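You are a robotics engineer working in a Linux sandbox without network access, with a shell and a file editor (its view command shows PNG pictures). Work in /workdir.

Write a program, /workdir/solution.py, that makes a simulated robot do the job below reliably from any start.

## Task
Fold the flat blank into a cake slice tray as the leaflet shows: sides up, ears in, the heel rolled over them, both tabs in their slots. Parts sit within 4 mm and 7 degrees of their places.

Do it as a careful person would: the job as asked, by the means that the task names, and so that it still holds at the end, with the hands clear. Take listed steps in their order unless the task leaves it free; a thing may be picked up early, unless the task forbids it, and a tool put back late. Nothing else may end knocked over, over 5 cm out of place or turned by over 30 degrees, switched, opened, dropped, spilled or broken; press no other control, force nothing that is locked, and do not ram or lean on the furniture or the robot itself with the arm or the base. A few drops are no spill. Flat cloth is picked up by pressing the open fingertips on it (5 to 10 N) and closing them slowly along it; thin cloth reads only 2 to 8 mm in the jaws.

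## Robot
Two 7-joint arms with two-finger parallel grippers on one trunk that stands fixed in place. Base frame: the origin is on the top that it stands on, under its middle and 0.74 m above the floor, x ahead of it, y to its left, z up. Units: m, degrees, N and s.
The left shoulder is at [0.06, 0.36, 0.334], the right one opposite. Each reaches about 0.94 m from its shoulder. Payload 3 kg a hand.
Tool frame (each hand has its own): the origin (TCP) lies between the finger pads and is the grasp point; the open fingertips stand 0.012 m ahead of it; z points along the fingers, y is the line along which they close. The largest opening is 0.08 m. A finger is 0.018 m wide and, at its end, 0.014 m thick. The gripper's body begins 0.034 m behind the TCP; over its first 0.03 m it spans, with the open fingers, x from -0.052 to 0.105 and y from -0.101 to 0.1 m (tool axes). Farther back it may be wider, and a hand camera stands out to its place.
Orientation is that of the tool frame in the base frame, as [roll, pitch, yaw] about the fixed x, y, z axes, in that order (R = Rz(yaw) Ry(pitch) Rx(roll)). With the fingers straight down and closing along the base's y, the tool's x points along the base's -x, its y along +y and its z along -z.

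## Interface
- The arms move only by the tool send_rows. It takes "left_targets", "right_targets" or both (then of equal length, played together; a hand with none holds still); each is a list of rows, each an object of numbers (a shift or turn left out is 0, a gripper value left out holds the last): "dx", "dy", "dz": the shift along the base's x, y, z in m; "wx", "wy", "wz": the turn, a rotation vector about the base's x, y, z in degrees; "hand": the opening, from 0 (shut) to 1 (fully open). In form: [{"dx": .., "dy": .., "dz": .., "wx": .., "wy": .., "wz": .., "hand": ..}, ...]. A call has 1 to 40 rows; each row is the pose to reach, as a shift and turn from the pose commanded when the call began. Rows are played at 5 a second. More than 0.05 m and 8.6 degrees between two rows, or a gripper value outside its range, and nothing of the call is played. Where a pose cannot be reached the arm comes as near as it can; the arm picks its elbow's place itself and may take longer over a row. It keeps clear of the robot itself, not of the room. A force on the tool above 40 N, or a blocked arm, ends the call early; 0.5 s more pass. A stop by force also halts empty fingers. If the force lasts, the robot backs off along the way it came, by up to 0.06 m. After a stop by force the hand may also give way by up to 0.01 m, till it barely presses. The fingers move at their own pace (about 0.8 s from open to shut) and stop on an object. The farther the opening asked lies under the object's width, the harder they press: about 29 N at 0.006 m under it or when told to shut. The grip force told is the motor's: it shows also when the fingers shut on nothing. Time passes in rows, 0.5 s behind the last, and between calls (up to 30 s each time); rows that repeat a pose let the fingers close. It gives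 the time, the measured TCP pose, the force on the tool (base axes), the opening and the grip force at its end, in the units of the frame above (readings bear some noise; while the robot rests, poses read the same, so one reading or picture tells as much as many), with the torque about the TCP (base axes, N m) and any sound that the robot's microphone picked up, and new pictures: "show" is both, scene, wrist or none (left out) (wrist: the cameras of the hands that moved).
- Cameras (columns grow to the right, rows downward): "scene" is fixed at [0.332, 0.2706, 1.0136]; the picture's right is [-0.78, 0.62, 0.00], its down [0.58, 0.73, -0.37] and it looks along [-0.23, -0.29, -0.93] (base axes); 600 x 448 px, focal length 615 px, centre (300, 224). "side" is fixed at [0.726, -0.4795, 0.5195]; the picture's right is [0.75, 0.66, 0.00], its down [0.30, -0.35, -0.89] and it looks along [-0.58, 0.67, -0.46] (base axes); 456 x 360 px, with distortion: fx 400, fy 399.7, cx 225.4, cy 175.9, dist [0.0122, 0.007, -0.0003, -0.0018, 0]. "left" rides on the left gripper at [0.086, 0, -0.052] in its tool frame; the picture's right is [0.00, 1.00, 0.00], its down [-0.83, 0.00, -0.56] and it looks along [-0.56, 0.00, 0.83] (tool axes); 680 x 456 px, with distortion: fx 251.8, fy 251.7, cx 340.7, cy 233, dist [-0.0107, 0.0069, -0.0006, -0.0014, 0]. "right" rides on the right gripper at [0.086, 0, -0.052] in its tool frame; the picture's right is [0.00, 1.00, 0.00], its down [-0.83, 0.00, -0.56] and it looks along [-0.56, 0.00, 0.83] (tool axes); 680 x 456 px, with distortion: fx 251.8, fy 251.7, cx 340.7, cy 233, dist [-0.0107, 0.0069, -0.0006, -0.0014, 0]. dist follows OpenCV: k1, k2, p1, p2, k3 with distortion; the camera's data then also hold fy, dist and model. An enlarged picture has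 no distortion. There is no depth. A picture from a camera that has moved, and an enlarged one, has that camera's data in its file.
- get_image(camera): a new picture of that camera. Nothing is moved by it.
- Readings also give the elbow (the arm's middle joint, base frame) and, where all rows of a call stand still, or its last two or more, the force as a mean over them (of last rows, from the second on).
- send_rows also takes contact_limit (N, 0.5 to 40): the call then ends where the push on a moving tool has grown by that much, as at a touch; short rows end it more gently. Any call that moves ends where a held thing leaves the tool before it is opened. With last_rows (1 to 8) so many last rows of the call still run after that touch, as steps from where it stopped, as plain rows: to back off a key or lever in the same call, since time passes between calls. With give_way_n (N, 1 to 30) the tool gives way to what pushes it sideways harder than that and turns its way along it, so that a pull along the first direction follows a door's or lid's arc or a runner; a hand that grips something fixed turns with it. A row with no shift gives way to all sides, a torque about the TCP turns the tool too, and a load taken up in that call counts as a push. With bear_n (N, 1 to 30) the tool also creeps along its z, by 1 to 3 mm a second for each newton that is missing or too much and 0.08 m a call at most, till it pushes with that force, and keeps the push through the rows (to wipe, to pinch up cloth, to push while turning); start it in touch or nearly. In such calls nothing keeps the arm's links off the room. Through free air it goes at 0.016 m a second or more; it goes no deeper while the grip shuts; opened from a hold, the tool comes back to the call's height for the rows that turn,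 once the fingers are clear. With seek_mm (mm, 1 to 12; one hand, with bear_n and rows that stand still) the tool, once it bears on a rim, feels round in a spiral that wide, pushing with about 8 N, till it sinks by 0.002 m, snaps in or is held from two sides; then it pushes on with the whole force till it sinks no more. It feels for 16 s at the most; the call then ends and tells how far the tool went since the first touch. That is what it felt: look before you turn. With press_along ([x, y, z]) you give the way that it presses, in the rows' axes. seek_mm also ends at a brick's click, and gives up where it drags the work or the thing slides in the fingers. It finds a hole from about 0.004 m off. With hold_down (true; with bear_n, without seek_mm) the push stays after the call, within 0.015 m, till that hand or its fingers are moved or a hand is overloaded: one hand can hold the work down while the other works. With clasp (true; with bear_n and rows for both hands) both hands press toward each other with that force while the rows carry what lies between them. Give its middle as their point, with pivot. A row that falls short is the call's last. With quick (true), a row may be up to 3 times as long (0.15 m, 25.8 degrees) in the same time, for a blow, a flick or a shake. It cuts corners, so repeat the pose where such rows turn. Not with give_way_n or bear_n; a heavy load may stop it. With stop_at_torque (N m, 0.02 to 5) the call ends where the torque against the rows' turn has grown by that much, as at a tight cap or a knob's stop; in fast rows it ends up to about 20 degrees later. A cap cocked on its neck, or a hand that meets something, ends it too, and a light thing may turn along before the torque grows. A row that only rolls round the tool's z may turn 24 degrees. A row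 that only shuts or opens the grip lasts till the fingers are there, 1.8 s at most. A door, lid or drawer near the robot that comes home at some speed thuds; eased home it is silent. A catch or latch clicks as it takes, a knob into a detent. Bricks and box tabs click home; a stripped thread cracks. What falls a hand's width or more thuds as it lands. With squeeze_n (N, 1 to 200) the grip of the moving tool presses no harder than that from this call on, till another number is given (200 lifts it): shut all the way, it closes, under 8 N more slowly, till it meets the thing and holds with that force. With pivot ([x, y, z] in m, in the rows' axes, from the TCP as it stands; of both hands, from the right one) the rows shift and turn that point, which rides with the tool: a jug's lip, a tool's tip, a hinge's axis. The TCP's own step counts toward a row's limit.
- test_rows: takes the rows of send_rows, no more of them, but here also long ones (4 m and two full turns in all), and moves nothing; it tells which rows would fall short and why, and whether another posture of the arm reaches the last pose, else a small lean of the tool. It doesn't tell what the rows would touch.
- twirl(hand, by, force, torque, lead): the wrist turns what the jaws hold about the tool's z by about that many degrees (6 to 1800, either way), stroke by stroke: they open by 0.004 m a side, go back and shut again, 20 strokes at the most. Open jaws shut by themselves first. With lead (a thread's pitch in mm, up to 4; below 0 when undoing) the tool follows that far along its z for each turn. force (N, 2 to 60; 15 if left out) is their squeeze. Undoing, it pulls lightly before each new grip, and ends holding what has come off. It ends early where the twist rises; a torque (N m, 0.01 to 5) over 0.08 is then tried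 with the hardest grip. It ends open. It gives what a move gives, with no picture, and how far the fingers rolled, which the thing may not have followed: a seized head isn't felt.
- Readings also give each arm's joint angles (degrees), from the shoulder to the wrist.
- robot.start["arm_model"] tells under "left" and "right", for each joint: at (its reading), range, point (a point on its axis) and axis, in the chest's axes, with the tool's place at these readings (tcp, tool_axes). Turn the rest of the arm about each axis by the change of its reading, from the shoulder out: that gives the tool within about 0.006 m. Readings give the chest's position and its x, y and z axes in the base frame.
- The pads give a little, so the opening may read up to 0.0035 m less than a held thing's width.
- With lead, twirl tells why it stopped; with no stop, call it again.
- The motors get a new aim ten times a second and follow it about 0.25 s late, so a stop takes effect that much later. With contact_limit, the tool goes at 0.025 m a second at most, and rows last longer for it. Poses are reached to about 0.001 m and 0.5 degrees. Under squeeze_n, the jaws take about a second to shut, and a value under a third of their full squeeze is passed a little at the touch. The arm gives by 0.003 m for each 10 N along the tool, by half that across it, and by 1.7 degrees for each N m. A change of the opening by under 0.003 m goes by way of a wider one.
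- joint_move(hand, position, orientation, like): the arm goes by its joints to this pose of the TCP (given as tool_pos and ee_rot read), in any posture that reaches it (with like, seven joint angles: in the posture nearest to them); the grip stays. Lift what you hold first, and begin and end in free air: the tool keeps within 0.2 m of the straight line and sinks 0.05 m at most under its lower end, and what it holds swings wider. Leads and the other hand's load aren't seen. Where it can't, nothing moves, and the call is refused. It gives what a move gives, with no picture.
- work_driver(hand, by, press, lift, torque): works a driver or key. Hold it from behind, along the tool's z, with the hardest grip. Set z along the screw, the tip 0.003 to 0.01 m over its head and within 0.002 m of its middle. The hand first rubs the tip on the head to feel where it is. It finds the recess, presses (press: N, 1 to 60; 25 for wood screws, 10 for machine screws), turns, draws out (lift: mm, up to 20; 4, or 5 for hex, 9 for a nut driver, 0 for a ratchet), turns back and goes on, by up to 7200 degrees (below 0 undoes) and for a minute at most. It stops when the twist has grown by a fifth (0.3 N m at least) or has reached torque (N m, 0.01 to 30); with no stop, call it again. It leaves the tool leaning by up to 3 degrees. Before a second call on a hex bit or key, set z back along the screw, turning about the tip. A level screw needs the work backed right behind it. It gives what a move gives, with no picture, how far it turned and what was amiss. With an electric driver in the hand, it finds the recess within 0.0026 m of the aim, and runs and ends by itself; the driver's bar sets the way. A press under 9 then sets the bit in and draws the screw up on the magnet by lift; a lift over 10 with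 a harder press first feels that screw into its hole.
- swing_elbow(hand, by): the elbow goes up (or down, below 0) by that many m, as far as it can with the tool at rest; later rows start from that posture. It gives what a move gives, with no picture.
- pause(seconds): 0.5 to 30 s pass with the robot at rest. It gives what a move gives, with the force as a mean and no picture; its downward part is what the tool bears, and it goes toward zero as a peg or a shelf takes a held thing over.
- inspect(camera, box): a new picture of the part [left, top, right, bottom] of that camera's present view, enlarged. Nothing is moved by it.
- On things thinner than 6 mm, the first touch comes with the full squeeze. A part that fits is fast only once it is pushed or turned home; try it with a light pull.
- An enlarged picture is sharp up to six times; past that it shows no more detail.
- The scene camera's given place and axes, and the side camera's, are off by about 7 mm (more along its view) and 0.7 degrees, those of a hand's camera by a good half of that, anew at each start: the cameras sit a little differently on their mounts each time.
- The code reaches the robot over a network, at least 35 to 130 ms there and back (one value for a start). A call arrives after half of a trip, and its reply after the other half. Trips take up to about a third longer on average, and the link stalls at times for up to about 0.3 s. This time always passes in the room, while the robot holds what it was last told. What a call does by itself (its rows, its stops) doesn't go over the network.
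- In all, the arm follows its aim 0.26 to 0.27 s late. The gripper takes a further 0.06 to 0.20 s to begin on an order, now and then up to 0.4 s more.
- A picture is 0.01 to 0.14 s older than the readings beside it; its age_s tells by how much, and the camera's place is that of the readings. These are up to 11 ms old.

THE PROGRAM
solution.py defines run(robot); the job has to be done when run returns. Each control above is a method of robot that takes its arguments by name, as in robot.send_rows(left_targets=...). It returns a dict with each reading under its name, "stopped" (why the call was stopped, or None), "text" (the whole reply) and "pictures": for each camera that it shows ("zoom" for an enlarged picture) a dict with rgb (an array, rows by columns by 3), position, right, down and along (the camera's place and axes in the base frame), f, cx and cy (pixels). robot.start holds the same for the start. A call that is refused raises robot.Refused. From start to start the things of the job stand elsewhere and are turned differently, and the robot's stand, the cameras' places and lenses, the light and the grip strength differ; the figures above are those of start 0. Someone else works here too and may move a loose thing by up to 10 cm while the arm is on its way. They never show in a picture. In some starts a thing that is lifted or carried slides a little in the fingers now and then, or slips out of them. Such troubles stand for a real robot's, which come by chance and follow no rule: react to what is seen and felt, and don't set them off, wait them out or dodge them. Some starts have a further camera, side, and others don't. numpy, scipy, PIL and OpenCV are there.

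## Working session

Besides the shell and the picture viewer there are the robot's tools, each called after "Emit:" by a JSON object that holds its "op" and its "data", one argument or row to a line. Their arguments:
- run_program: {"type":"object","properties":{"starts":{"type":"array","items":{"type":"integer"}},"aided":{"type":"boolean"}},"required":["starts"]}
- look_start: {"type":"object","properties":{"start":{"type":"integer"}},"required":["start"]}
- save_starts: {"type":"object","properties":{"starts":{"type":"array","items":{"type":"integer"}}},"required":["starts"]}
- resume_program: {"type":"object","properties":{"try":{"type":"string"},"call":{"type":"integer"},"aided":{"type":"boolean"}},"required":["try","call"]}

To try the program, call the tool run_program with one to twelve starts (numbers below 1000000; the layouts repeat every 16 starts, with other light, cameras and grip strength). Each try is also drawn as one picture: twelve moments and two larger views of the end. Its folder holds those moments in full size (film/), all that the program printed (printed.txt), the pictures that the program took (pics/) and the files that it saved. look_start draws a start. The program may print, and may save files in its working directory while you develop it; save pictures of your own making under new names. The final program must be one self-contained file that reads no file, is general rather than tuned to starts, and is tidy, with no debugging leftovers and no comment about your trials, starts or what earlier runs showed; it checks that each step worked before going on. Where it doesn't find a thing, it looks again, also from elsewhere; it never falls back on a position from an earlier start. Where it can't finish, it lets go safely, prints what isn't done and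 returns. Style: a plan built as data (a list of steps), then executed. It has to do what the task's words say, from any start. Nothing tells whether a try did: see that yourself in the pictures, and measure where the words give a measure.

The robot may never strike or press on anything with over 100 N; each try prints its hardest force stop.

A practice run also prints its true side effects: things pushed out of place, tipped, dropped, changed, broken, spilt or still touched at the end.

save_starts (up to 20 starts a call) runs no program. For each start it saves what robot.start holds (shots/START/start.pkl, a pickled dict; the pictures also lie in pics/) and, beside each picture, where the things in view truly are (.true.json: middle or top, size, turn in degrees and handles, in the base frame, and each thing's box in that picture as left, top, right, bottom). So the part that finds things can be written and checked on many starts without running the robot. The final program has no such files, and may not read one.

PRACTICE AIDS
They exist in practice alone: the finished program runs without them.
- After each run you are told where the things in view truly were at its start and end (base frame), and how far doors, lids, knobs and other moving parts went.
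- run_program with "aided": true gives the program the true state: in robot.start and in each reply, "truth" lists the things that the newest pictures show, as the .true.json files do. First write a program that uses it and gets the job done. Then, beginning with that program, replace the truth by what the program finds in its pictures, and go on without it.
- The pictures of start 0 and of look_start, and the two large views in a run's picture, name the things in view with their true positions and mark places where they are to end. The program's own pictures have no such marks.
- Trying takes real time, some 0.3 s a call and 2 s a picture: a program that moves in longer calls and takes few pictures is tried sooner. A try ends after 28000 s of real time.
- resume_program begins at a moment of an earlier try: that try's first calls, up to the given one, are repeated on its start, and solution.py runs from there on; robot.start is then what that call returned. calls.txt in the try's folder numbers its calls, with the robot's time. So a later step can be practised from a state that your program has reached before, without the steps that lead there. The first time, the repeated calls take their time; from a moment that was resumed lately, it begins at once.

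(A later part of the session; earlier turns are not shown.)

```bash
cd /workdir; cat src/b_arm.py src/f_plan.py
```

```text
# ---------------------------------------------------------------- the arms and the room

def chain(*capsules):
    """Spheres (x, y, z, r) along capsules (one end, other end, r)."""
    spheres = []
    for a, b, r in capsules:
        n = int(np.ceil(np.linalg.norm(np.subtract(b, a)) / r)) + 1
        spheres += [[*p, r] for p in np.linspace(a, b, n)]
    return np.array(spheres)


def placed(T, spheres):
    P = moved(T, spheres[:, :3])
    return np.concatenate([P, np.broadcast_to(spheres[:, 3:], P.shape[:-1] + (1,))], axis=-1)


def apart(A, B):
    """Least distance between two sets of spheres, for each leading index."""
    a, b = A[..., :3], B[..., :3]
    square = (a * a).sum(-1)[..., :, None] + (b * b).sum(-1)[..., None, :] - 2 * a @ np.swapaxes(b, -1, -2)
    return (np.sqrt(np.maximum(square, 0)) - A[..., :, None, 3] - B[..., None, :, 3]).min(axis=(-1, -2))


def off_capsules(spheres, capsules):
    least = np.inf
    for a, b, r in capsules:
        d, e = spheres[..., :3] - a, np.subtract(b, a)
        d = d - np.clip(d @ e / (e @ e), 0, 1)[..., None] * e
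        least = np.minimum(least, (np.sqrt((d * d).sum(-1)) - spheres[..., 3]).min(-1) - r)
    return least


HAND = chain(((0, 0, -.15), (0, 0, -.135), .045), ((0, -.07, -.128), (0, .07, -.128), .025),
             ((0, -.082, -.056), (0, .082, -.056), .023), ((0, -.08, -.09), (0, .08, -.09), .025),
             ((-.036, 0, -.06), (-.036, 0, -.072), .02), ((.045, 0, -.088), (.06, 0, -.082), .015),
             ((.089, 0, -.069), (.089, 0, -.069), .02), ((0, -.045, -.005), (0, .045, -.005), .016))
POLE = (((0, 0, .01), (0, 0, .04), .05), ((-.07, 0, .1), (.05, 0, .1), .03), ((-.08, 0, .09), (-.08, 0, .1), .036),
        ((0, 0, .1), (-.18, 0, .85), .022), ((-.12, 0, .88), (-.08, 0, .88), .06))


class Arm:
    """Kinematics and outline of one arm; q is an array (..., 7) of joint angles in radians."""

    def __init__(self, model, chest, hand):
        self.at = np.radians(model['at'])
        self.lo, self.hi = np.radians(np.array(model['range']).T)
        self.points = np.array(model['point']) + chest
        self.axes = np.array([unit(a) for a in model['axis']])
        self.skew = np.cross(np.eye(3), self.axes[:, None])
        self.tool = pose(np.array(model['tcp']) + chest, Rotation.from_matrix(np.array(model['tool_axes']).T).as_matrix())
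        s, (x, y, _) = -1 if hand == 'left' else 1, self.points[0]
        upright = {1: chain(((0, -.078, 0), (0, .078, 0), .06), ((0, 0, .06), (0, 0, .22), .06)),
                   2: chain(((.04, .015 * s, .27), (.0825, .03 * s, .316), .06)),
                   3: chain(((.0825, -.06, .316), (.0825, .06, .316), .055), ((.055, -.02 * s, .35), (0, 0, .42), .056)),
                   4: chain(((0, .01 * s, .48), (0, .01 * s, .48), .056), ((0, .04 * s, .52), (0, .08 * s, .59), .038),
                            ((0, .085 * s, .62), (0, .08 * s, .7), .046)),
                   5: chain(((0, .04 * s, .7), (0, 0, .7), .05), ((-.044, 0, .7), (-.044, 0, .7), .048),
                            ((-.088, 0, .675), (-.088, 0, .76), .046))}
        zero = self.links(np.zeros(7))
        self.parts = {k: placed(np.linalg.inv(zero[k]) @ pose(self.points[0]), S) for k, S in upright.items()}
        self.parts[6] = placed(self.tool, HAND)
        self.upper, self.wrist = (sum(len(self.parts[k]) for k in range(1, last)) for last in (3, 5))
        self.stand = (((x - .08, y, -.04), (x - .02, y, -.04), .094), ((x - .04, y, .06), (x, y, .06), .1),
                      ((x, y, .08), (x, y, .3), .068))
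        self.foot = (((x, y, 0), (x, y, .12), .111), ((x - .1, y, .06), (x, y, .06), .11))     # no hand is let in here
        self.shoulder = (((x, y - .08, .334), (x, y + .08, .334), .074),)
        self.balked = np.zeros((0, 7))              # postures that the robot would not take or go on from
        self.inward = unit([.5, s, 0])
        self.library = self.gather()
        self.parked = self.solve(np.radians([[0, -30, 0, 130, 0, 70, 0]]), pose([.4, y, .47], rot(Y, 180)), 30)[0][0]

    def links(self, q):
        d = (q - self.at)[..., None, None]
        R = np.eye(3) + np.sin(d) * self.skew + (1 - np.cos(d)) * (self.skew @ self.skew)
        E = np.zeros(q.shape + (4, 4))
        E[..., :3, :3], E[..., 3, 3] = R, 1
        E[..., :3, 3] = self.points - (R @ self.points[..., None])[..., 0]
        for i in range(1, 7):
            E[..., i, :, :] = E[..., i - 1, :, :] @ E[..., i, :, :]
        return E

    def place(self, q):
        return self.links(q)[..., 6, :, :] @ self.tool

    def spheres(self, q):
        E = self.links(q)
        return np.concatenate([placed(E[..., k, :, :], S) for k, S in self.parts.items()], axis=-2)

    def margin(self, q):
        return np.degrees(np.minimum(q - self.lo, self.hi - q).min(axis=-1))

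    def solve(self, q, T, rounds=6):
        """The least joint motion from each q (n, 7) to its pose T, as the rows move the arm, and whether it gets there."""
        q, T = q.copy(), np.broadcast_to(T, (len(q), 4, 4))
        busy = np.arange(len(q))
        for i in range(rounds + 1):
            if not len(busy):
                break
            E = self.links(q[busy])
            C = E[:, 6] @ self.tool
            turn = Rotation.from_matrix(T[busy, :3, :3] @ C[:, :3, :3].transpose(0, 2, 1)).as_rotvec()
            e = np.c_[T[busy, :3, 3] - C[:, :3, 3], turn]
            off = np.linalg.norm(e, axis=1) > 5e-4
            busy, E, C, e = busy[off], E[off], C[off], e[off]
            if i < rounds:
                a = (E[..., :3, :3] @ self.axes[..., None])[..., 0]
                p = (E[..., :3, :3] @ self.points[..., None])[..., 0] + E[..., :3, 3]
                J = np.concatenate([np.cross(a, C[:, None, :3, 3] - p), a], axis=2)
                d = (J @ np.linalg.solve(J.transpose(0, 2, 1) @ J + 1e-5 * np.eye(6), e[..., None]))[..., 0]
                d *= np.minimum(1, .4 / (np.abs(d).max(axis=1, keepdims=True) + 1e-9))
                q[busy] = np.clip(q[busy] + d, self.lo, self.hi)
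        return q, ~np.isin(np.arange(len(q)), busy)

    def gather(self):
        """Clearly different postures with the fingers down near the table, for each distance from the shoulder."""
        library, random = {}, np.random.default_rng(0)
        for d in (.17, .2, .23, .26, .29, .33, .4, .48, .58):
            T = pose(self.points[0] * [1, 1, 0] + self.inward * d + .03 * Z, rot(X, 180))
            seeds = self.lo + (self.hi - self.lo) * random.uniform(.05, .95, (700, 7))
            q, there = self.solve(np.r_[seeds, seeds], np.repeat([T, T @ flat(0, 0, 180)], len(seeds), axis=0), 30)
            q, found = q[there & (q[:, 1] > 0)], []
            ease = np.minimum(q - self.lo, self.hi - q)[:, 1:6].min(axis=1)
            for p in q[np.argsort(-ease)][:np.sum(ease > .05)]:
                if all(np.abs(p - other)[1:6].max() > .3 for other in found):
                    found.append(p)
            library[d] = np.array(found).reshape(-1, 7)
        return library

    def postures(self, T):
        """Postures that reach the poses T (n, 4, 4): for each the index of its pose, and the postures."""
        def bearing(T):
            d = T[..., :3, 3] - self.points[0]
            return np.arctan2(d[..., 1], d[..., 0])

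        radii = np.array(list(self.library))
        nearest = np.abs(np.linalg.norm((T[:, :3, 3] - self.points[0])[:, :2], axis=1)[:, None] - radii).argmin(axis=1)
        owner = np.concatenate([[i] * len(self.library[radii[k]]) for i, k in enumerate(nearest)]).astype(int)
        q = np.vstack([self.library[radii[k]] for k in nearest])
        q[:, 0] += (bearing(T[owner]) - bearing(self.place(q))) * self.axes[0, 2]
        q[:, 6] -= np.radians(yaw_of(T[owner]) - yaw_of(self.place(q))) * np.sign(self.axes[6] @ self.tool[:3, 2])
        q[:, [0, 6]] = (q[:, [0, 6]] + np.pi) % (2 * np.pi) - np.pi
        within = self.margin(q) > -5
        q, there = self.solve(q[within], T[owner[within]])
        return owner[within][there], q[there]


class Room:
    """What the arms and the card have to keep clear of."""

    LEAFLET = (.21, .193, .265, np.radians(30))     # half width, depth, height, lean
    SIDE, REAR, FRONT = .5, -.2, .52                # walls may stand this near
    WIDE = .6                                       # no arm goes farther to the side

    def __init__(self, arms):
        self.arms = arms
        self.leaflet = None                         # the middle of its front edge, x pointing behind it
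        self.sides = [self.SIDE] * 2                # there is room at least this far to the left and to the right
        self.table = [-.04, .12]                    # the table reaches at least from and to these x

    def note_on_table(self, P):
        self.table = [min(self.table[0], P[:, 0].min()), max(self.table[1], P[:, 0].max())]

    def on_table(self, P):
        return np.minimum(P[..., 0] - self.table[0], self.table[1] - P[..., 0]).min(-1)

    def off_leaflet(self, S):
        half, depth, height, lean = self.LEAFLET
        if self.leaflet is None:
            return (S[..., 2] - S[..., 3]).min(-1) - height
        P = (S[..., :3] - self.leaflet[:3, 3]) @ self.leaflet[:3, :3]
        face = np.maximum(P @ [-np.cos(lean), 0, np.sin(lean)], np.maximum(P[..., 2] - height, P[..., 0] - depth))
        side = np.abs(P[..., 1]) - half
        return (np.where((face > 0) & (side > 0), np.hypot(face, side), np.maximum(face, side)) - S[..., 3]).min(-1) - .003

    def gaps(self, S, hand=None):
        """Distances from the spheres of that whole arm, of either hand (True) or of the card to the leaflet, each wall and the robot."""
        x, y, _, r = np.moveaxis(S[..., 4 * (hand in HANDS):, :], -1, 0)
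        walls = [(gap - r).min(-1) for gap in (x - self.REAR, max(self.FRONT, self.table[1]) - x, self.sides[0] - y, self.sides[1] + y)]
        robot = off_capsules(S, POLE)
        for name, arm in self.arms.items():
            if name == hand:
                robot = np.min([robot, off_capsules(S[..., arm.upper:, :], arm.stand + arm.foot),
                                apart(S[..., :arm.upper, :], S[..., arm.wrist:, :]) - .045], axis=0)
            else:
                robot = np.minimum(robot, off_capsules(S, arm.stand + (arm.foot + arm.shoulder if hand else ())))
        return [self.off_leaflet(S), *walls, robot]

    def clear(self, S, hand=None):
        return np.min(self.gaps(S, hand), axis=0)

# ---------------------------------------------------------------- planning

ENOUGH = .02        # ease: clearance in m, with 6 degrees to a joint's limit counting as 0.01; more than this gains nothing
ONE_MORE_MOVE = .008


def follow(room, hand, q, poses):
    """Joint angles (n, K, 7) from the postures q along the poses (n, K, 4, 4), and the least ease so far (0: failed)."""
    arm = room.arms[hand]
    track, ease = np.zeros(poses.shape[:2] + (7,)), np.zeros(poses.shape[:2])
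    alive, least = np.arange(len(q)), np.full(len(q), ENOUGH)
    for k in range(poses.shape[1]):
        if not len(alive):
            break
        p, there = arm.solve(q, poses[alive, k])
        least = np.minimum(least, np.minimum(room.clear(arm.spheres(p), hand), (arm.margin(p) - 3) / 600))
        least = np.minimum(least, (np.abs(p[:, None] - arm.balked).max(axis=2).min(axis=1, initial=np.inf) - .06) / 50)
        good = there & (np.abs(p - q).max(axis=1) < .6) & (least > 0)
        alive, q, least = alive[good], p[good], least[good]
        track[alive, k], ease[alive, k] = q, least
    return track, ease


def tracks(room, hand, frames, way):
    """All the ways in which the arm can follow a way given in each of the frames: frame's index, joint angles, ease."""
    poses = frames[:, None] @ np.array(dense(way, .05, 20))
    free = np.flatnonzero(room.clear(placed(poses, HAND), True).min(axis=1) > 0)
    owner, q = room.arms[hand].postures(poses[free, 0]) if len(free) else (free, np.zeros((0, 7)))
    track, ease = follow(room, hand, q, poses[free[owner]])
    done = ease[:, -1] > 0
    return free[owner][done], track[done], ease[done, -1]


def worth(ease):
    """What a margin is worth: little room counts the more against a choice."""
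    return ease - 1.5 * np.maximum(.008 - ease, 0)


def choices(room, hand, frames, ways, now, holding=False):
    """For each frame in which the arm can go one of the ways, its best few choices: ease, cost, way, postures on it."""
    found = {}
    for way in ways:
        for i, track, ease in zip(*tracks(room, hand, frames, way.poses)):
            cost = way.flaw + 3e-4 * np.abs(track[0] - now).sum() + .006 * holding
            found.setdefault(i, []).append((ease, cost, way, track[np.linspace(0, len(track) - 1, 8).round().astype(int)]))
    if holding:
        leaving = room.arms[hand].place(now) @ np.linalg.inv(TIP_GRIP) @ np.array(dense(TIP_WAY.poses[::-1], .05))
        ease = follow(room, hand, now[None], leaving[None])[1]
        found.setdefault(0, []).append((ease[0, -1], 0, ways[0], np.tile(now, (8, 1))))
    return {i: sorted(some, key=lambda choice: choice[1] - worth(choice[0]))[:8] for i, some in found.items()}


class Setup:
    """The place of the card, which hand works at its tip, the heel hand's way, and the postures that both begin in."""

    def __init__(self, ways, frame, tip, way, postures, ease, merit):
        self.ways, self.frame, self.way, self.postures, self.ease, self.merit = ways, frame, way, postures, ease, merit
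        self.tip, self.heel, self.facing = tip, OTHER[tip], way.facing


def setups(room, ways, frames, limits, floors, now, gripping=None):
    """The best setup in each frame that has one of more merit than its floor; limits is the ease of the card itself."""
    best, floors, n = {}, floors.copy(), -len(HAND)
    for tip, toward in (('left', 1), ('right', -1)):
        heel, own = OTHER[tip], np.flatnonzero(frames[:, 1, 0] * toward > -.4)
        at_tip = choices(room, tip, frames[own], ways[0], now[tip], gripping == tip and len(own) == 1)
        own, at_tip = own[list(at_tip)], list(at_tip.values())
        for j, at_heel in choices(room, heel, frames[own], ways[1], now[heel]).items():
            i = own[j]
            pairs = [(min(a[0], b[0], limits[i]), a[1] + b[1], b[2], a[3], b[3]) for a in at_tip[j] for b in at_heel]
            for ease, cost, way, tip_track, heel_track in sorted(pairs, key=lambda pair: pair[1] - worth(pair[0])):
                if worth(ease) - cost <= floors[i]:
                    break
                A, B = room.arms[tip].spheres(tip_track), room.arms[heel].spheres(heel_track)
                A, hand, B = A[:, :n].reshape(-1, 4), A[:, n:].reshape(-1, 4), (B.reshape(-1, 4), B[:, :n].reshape(-1, 4))
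                between = min(apart(A, B[0]), apart(hand, B[1]))    # the ways themselves keep the hands apart
                cost += max(.025 - between, 0)
                if between > .013 and ease > 0 and worth(ease) - cost > floors[i]:
                    floors[i] = worth(ease) - cost
                    best[i] = Setup(ways, frames[i], tip, way, {tip: tip_track[0], heel: heel_track[0]}, ease, floors[i])
    return best


def best_setup(room, card, ways, following, frames, costs, now, gripping=None):
    """The setup of most merit, less its cost, where the card lies (the first frame) or in another; None if there is none.

    A place that also serves the following ways saves moving the card once more; one where no hand can move it is a trap.
    """
    def trap(frame):
        return ways[2] and not any((tracks(room, hand, frame[None], way.poses)[2] > .003).any() for way in ways[2] for hand in HANDS)

    limits = np.minimum(room.clear(placed(frames, card.dots())), room.on_table(moved(frames, PANELS[0][0]))) + .012
    limits[0] += .008                               # the card lies there already
    order = np.array([i for i in np.argsort(costs) if limits[i] > .004], int)
    best, value = None, -1
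    for batch in np.array_split(order, len(order) // 150 + 1):
        if not len(batch) or value > ENOUGH - costs[batch[0]] - .004:
            break
        found = setups(room, ways, frames[batch], limits[batch], value + costs[batch], now, gripping)
        batch, found = batch[list(found)], list(found.values())
        if following and found:
            floors = np.array([setup.merit - ONE_MORE_MOVE for setup in found])
            later = setups(room, following, frames[batch], limits[batch], floors, found[floors.argmax()].postures)
            for j, setup in enumerate(found):
                setup.merit = min(setup.merit, later[j].merit) if j in later else floors[j]
        for i, setup in zip(batch, found):
            if setup.merit - costs[i] > value and not trap(setup.frame):
                best, value = setup, setup.merit - costs[i]
    return best


class Roads:
    """The ways along which the card can slide over the table, on a grid of places of its middle."""

    RANGES = np.arange(-.08, .45, .02), np.arange(-.3, .31, .02), np.arange(0, 360, 10)
    MIDDLE = np.array([.03, 0, 0])
    SWING = np.radians(.15)                         # m of way that a degree of turn counts as

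    def __init__(self, room, card, spots):
        self.frames = flat(*grid(*self.RANGES).T) @ pose(-self.MIDDLE)
        gap = np.zeros(len(self.frames))
        for part in np.array_split(np.arange(len(gap)), 10):
            T = self.frames[part]
            S = placed(T, card.dots())
            hand = np.max([room.clear(placed(T @ spot, HAND), True) for spot in spots], axis=0)
            leaflet, table = room.off_leaflet(S), room.on_table(moved(T, PANELS[0][0]))
            gap[part] = np.min([room.clear(S) + .012, leaflet * 3, leaflet + .002, hand, table + .01], axis=0)
        toll = 1 + (np.maximum(.022 - gap, 0) / .008) ** 2
        shape = [len(r) for r in self.RANGES]
        cell = grid(*map(np.arange, shape))
        edges = []
        for step in grid(*[(-1, 0, 1)] * 3)[14:]:
            a = np.flatnonzero(((cell + step >= 0) & (cell + step < shape))[:, :2].all(axis=1))
            b = np.ravel_multi_index((cell[a] + step).T, shape, mode='wrap')
            edges.append((np.linalg.norm(step * [.02, .02, 10 * self.SWING]) * (toll[a] + toll[b]) / 2, a, b))
        length, a, b = map(np.concatenate, zip(*edges))
        self.graph = coo_matrix((length, (a, b)), shape=(len(gap),) * 2).tocsr()

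    def way_length(self, A, B):
        turn = (yaw_of(A) - yaw_of(B) + 180) % 360 - 180
        return np.hypot(np.linalg.norm(moved(A - B, self.MIDDLE[None])[..., 0, :], axis=-1), turn * self.SWING)

    def costs(self, frame):
        """For each place, the cost of the way from frame, and the place before it on that way."""
        return dijkstra(self.graph, False, self.way_length(self.frames, frame).argmin(), True)

    def routes(self, frame, goal):
        """The best way from frame toward goal, in steps; and then short ways in all directions, the most promising first."""
        (cost, before), off = self.costs(goal), self.way_length(self.frames, frame)
        way = [off.argmin()]
        while before[way[-1]] >= 0:
            way.append(before[way[-1]])
        yield np.array(dense([frame, *self.frames[way[1:-1]], goal], .02, 8)[:16])
        for i in sorted(np.flatnonzero((off > .012) & (off < .05)), key=lambda i: cost[i]):
            yield np.array(dense([frame, self.frames[i]], .02, 8))


def joint_route(room, card, hand, start, goal, other, seed):
    """Postures from start to goal between which the arm can go straight, clear of the room, the card and the other arm."""
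    arm, obstacles = room.arms[hand], (room.arms[OTHER[hand]].spheres(other), placed(card.frame, card.dots()))

    def gaps(q):
        S = arm.spheres(q)
        return np.stack(room.gaps(S, hand) + [apart(S, O) for O in obstacles] + [(S[..., 2] - S[..., 3]).min(-1) - .05], axis=-1)

    def line(a, b):
        return np.linspace(a, b, int(np.abs(b - a).max() / .04) + 2)

    def free(q):
        """Where an end is tighter than is wanted, the way has to gain room as it leaves that end."""
        need = (at_ends + np.abs(q[:, None] - ends).max(axis=-1)[..., None] * wanted * 2).min(axis=1) - .001
        return (gaps(q) >= np.minimum(need, wanted)).all(axis=-1)

    def advance(tree, toward):
        """Grows the tree toward a posture as far as it is free; True if it gets there."""
        nearest = min(tree, key=lambda way: np.abs(way[-1] - toward).sum())
        q = line(nearest[-1], toward)
        blocked = np.flatnonzero(~free(q))
        if not len(blocked) or blocked[0] > 2:
            tree.append(nearest + [q[blocked[0] - 2 if len(blocked) else -1]])
        return not len(blocked)

    def shortened(way):
        for _ in range(40):
            (a, b), (s, t) = np.sort(random.choice(len(way) - 1, 2, replace=False)), random.uniform(size=2)
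            p, q = way[a] + s * (way[a + 1] - way[a]), way[b] + t * (way[b + 1] - way[b])
            if free(line(p, q)).all():
                way = way[:a + 1] + [p, q] + way[b + 1:]
        kept = [0]
        while kept[-1] < len(way) - 1:
            kept.append(next((j for j in range(len(way) - 1, kept[-1] + 1, -1) if free(line(way[kept[-1]], way[j])).all()), kept[-1] + 1))
        return [way[j] for j in kept]

    ends, random = np.array([start, goal]), np.random.default_rng(seed)
    at_ends = gaps(ends)
    if not seed and np.abs(goal - start).max() < .8 and (gaps(line(start, goal)) > np.minimum(at_ends.min(axis=0), .015) - .002).all():
        return [start, goal]
    low, high = np.maximum(ends.min(axis=0) - .7, arm.lo + .1), np.minimum(ends.max(axis=0) + .7, arm.hi - .1)
    for wanted in np.outer([1, .5, .25], [.03, .01, .01, .01, .01, .015, .035, .02, .02]):
        if not seed and free(line(start, goal)).all():
            return [start, goal]
        trees, found = ([[start]], [[goal]]), []
        for i in range(800):
            grown, rest = trees if i % 2 else trees[::-1]
            advance(grown, random.uniform(low, high))
            if len(grown) > 1 and advance(rest, grown[-1][-1]):
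                found.append(shortened(trees[0][-1] + trees[1][-1][-2::-1]))
                trees = [[start]], [[goal]]
                if len(found) == 4:
                    break
        if found:
            return min(found, key=lambda way: np.abs(np.diff(way, axis=0)).sum())
    raise NoWay(f'the {hand} arm has no free way', (hand, goal))
```

```bash
cd /workdir && ls && wc -l src/* && cat dev/build.sh && cat src/g_rig.py
```

```text
__pycache__
dev
log.txt
pics
runs
shots
solution.py
src
start0
view
  104 src/a_geometry.py
  190 src/b_arm.py
   88 src/c_card.py
  191 src/d_vision.py
  117 src/e_hands.py
  214 src/f_plan.py
  160 src/g_rig.py
  611 src/h_job.py
 1675 total
#!/bin/bash
cd /workdir; cat src/[a-h]_*.py "$@" > solution.py; python3 -m py_compile solution.py

# ---------------------------------------------------------------- the robot

STIFFNESS = 3300                                    # N for each m that an arm gives along its tool


class Rig:
    """The robot's controls, in terms of poses; every move is given from the pose that was last measured."""

    def __init__(self, robot):
        self.robot, self.now = robot, dict(robot.start)
        self.arms = {hand: Arm(self.now['arm_model'][hand], np.array(self.now['chest position']), hand) for hand in HANDS}
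        self.mounts = {camera: np.zeros(6) for camera in self.now['pictures']}
        self.holds = {}                             # the force that a hand is to keep pressing with
        self.clicks = 0

    def call(self, control, **arguments):
        try:
            reply = getattr(self.robot, control)(**arguments)
        except self.robot.Refused as refusal:
            raise NoWay(f'{control} was refused: {refusal}') from None
        self.now.update(reply)
        self.clicks += ''.join(re.findall('heard:.*', reply['text'])).count('click')
        return reply

    def pose(self, hand):
        return pose(self.now[hand + '_tool_pos'], Rotation.from_euler('xyz', self.now[hand + '_ee_rot'], degrees=True).as_matrix())

    def joints(self, hand):
        return np.radians(self.now[hand + '_joint angles'])

    def force(self, hand):
        return np.array(self.now[hand + '_ft_force'])

    def gap(self, hand):
        return self.now[hand + '_finger_gap']

    def view(self, camera):
        return View(self.call('get_image', camera=camera)['pictures'][camera], self.mounts[camera])

    def play(self, hand, poses, gaps=None, carrying=False, jolts=0, **options):
        """One row for each pose. The rows go on where the card has only come free of the fingers, and after so many jolts."""
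        gaps, first, releases = np.broadcast_to(np.nan if gaps is None else gaps, len(poses)), 0, 0 if carrying else 3
        while first < len(poses):
            here, rows = self.pose(hand), []
            for T, gap in zip(poses[first:first + 40], gaps[first:]):
                values = [*(T - here)[:3, 3], *np.degrees(turn_between(here, T)), np.clip(gap / OPEN, 0, 1)]
                rows.append({name: float(x) for name, x in zip(('dx', 'dy', 'dz', 'wx', 'wy', 'wz', 'hand'), values) if not np.isnan(x)})
            stopped = self.call('send_rows', **{hand + '_targets': rows}, **options)['stopped'] or ''
            releases, jolts = releases - ('left the tool' in stopped), jolts - (bool(stopped) and 'left the tool' not in stopped)
            if min(releases, jolts) < 0:
                raise Stopped(f'the {hand} hand {stopped}')
            if stopped and OTHER[hand] in self.holds:       # a stop slackens both arms
                self.press(OTHER[hand], self.holds.pop(OTHER[hand]))
            row = re.search(r'row (\d+)', stopped)
            first += max(int(row[1]) - 2, 0) if row else 40

    def go(self, hand, *poses, gap=None, step=.025, turn=6, **options):
        """Straight through the poses."""
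        self.play(hand, dense([self.pose(hand), *poses], step, turn)[1:], gap, **options)
        if max(np.divide(distance(self.pose(hand), poses[-1]), [.012, 6])) > 1:
            raise Trouble(f'the {hand} hand falls short of its way', (hand, self.joints(hand)))

    def trace(self, hand, frame, facing, points):
        """Leads the knuckle slowly through points (u, z, gap, lean, v) of a frame, from the first one on."""
        rows = np.vstack([np.linspace(a, b, int(np.max(np.abs(np.subtract(b, a)) / [.003, .003, .008, 3, .003])) + 2)[1:]
                          for a, b in zip(points, points[1:])])
        self.play(hand, [frame @ knuckle(facing, *row) for row in rows], rows[:, 2])

    def nudge(self, hand, by, **options):
        self.go(hand, shifted(self.pose(hand), by), **options)

    def jaws(self, hand, gap, **options):
        self.play(hand, [self.pose(hand)] * 5, gap, **options)

    def press(self, hand, force, farthest=.02):
        """Pushes down, in small steps, till the hand bears that force."""
        lowest = self.pose(hand)[2, 3] - farthest
        for _ in range(20):
            missing = force - self.force(hand)[2]
            if missing < 1.5:
                self.holds[hand] = force
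                return
            if self.pose(hand)[2, 3] < lowest:
                break
            self.nudge(hand, -Z * min(.003, missing / 4000), jolts=1)
        raise Trouble(f'the {hand} hand finds nothing to press on')

    def unload(self, hand):
        """Takes back what the arm has given while it pressed down, so that the hand stays where it is without a load."""
        self.holds.pop(hand, None)
        for _ in range(2):
            if self.force(hand)[2] > 2.5:
                self.nudge(hand, Z * (self.force(hand)[2] / STIFFNESS + .0005))

    def skim(self, hand, T):
        """Lowers the fingertips to within a mm of the table, over the pose T, but not onto it: there they would judder."""
        self.go(hand, raised(T, .007))
        self.go(hand, raised(T, .0025), step=.002, jolts=1)
        for _ in range(12):
            if self.force(hand)[2] > 1.8:
                self.nudge(hand, .0006 * Z)
            elif self.pose(hand)[2, 3] > TIP + .00105:
                self.nudge(hand, -Z * max(.0005, self.pose(hand)[2, 3] - TIP - .002), jolts=1)
        if self.pose(hand)[2, 3] > TIP + THICK:
            raise Trouble(f'the {hand} hand does not get down to the table', (hand, self.joints(hand)))

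    def touch(self, hand, way, force, farthest):
        """Creeps that way till the hand pushes with about that force."""
        start, idle = self.pose(hand)[:3, 3], self.force(hand)
        for _ in range(5):
            self.play(hand, [self.pose(hand)] * 6, bear_n=force, press_along=way.tolist())
            if (self.pose(hand)[:3, 3] - start) @ way > farthest:
                break
            if (idle - self.force(hand)) @ way > force / 2:
                return
        raise Trouble(f'the {hand} hand does not meet the edge of the card')

    def toward(self, hand, goal):
        """Goes straight to a pose, or as far toward it as the arm can."""
        arm, q, last = self.arms[hand], self.joints(hand)[None], self.pose(hand)
        for T in dense([last, goal], .01)[1:]:
            q, there = arm.solve(q, T)
            if not there[0] or arm.margin(q)[0] < min(3, arm.margin(self.joints(hand)) - .5):
                break
            last = T
        if distance(last, self.pose(hand))[0] > .003:
            self.play(hand, dense([self.pose(hand), last], .025)[1:])

    def lift(self, hand, z=HOVER):
        self.unload(hand)
        if self.pose(hand)[2, 3] < z + TIP:
            self.toward(hand, raised(self.pose(hand), z))

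    def hop(self, hand, q):
        arm = self.arms[hand]
        T = arm.place(q)
        reply = self.call('joint_move', hand=hand, position=T[:3, 3].tolist(), like=np.degrees(q).tolist(),
                          orientation=Rotation.from_matrix(T[:3, :3]).as_euler('xyz', degrees=True).tolist())
        if reply['stopped']:
            raise Trouble(f'the {hand} arm {reply["stopped"]}')
        if np.abs(self.joints(hand) - q).max() > .6 or np.abs(arm.spheres(self.joints(hand)) - arm.spheres(q)).max() > .045:
            raise NoWay(f'the {hand} arm took another posture')

    def travel(self, room, card, hand, goal):
        """Takes the arm to a posture through free air, in hops that are short enough to be nearly straight."""
        self.lift(hand)
        for attempt in range(3):
            if np.abs(self.joints(hand) - goal).max() < .08 and distance(self.pose(hand), self.arms[hand].place(goal))[0] < .004:
                return
            way = joint_route(room, card, hand, self.joints(hand), goal, self.joints(OTHER[hand]), attempt)
            try:
                for a, b in zip(way, way[1:]):
                    hops = np.abs((b - a) * [1.3, 1.3, 1.3, 1.3, 1, 1, .6]).max() * (1 + attempt) / 1.1
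                    for q in np.linspace(a, b, int(hops) + 2)[1:]:
                        self.hop(hand, q)
                return
            except NoWay:
                continue
        raise NoWay(f'the {hand} arm does not get to its posture', (hand, goal))
```

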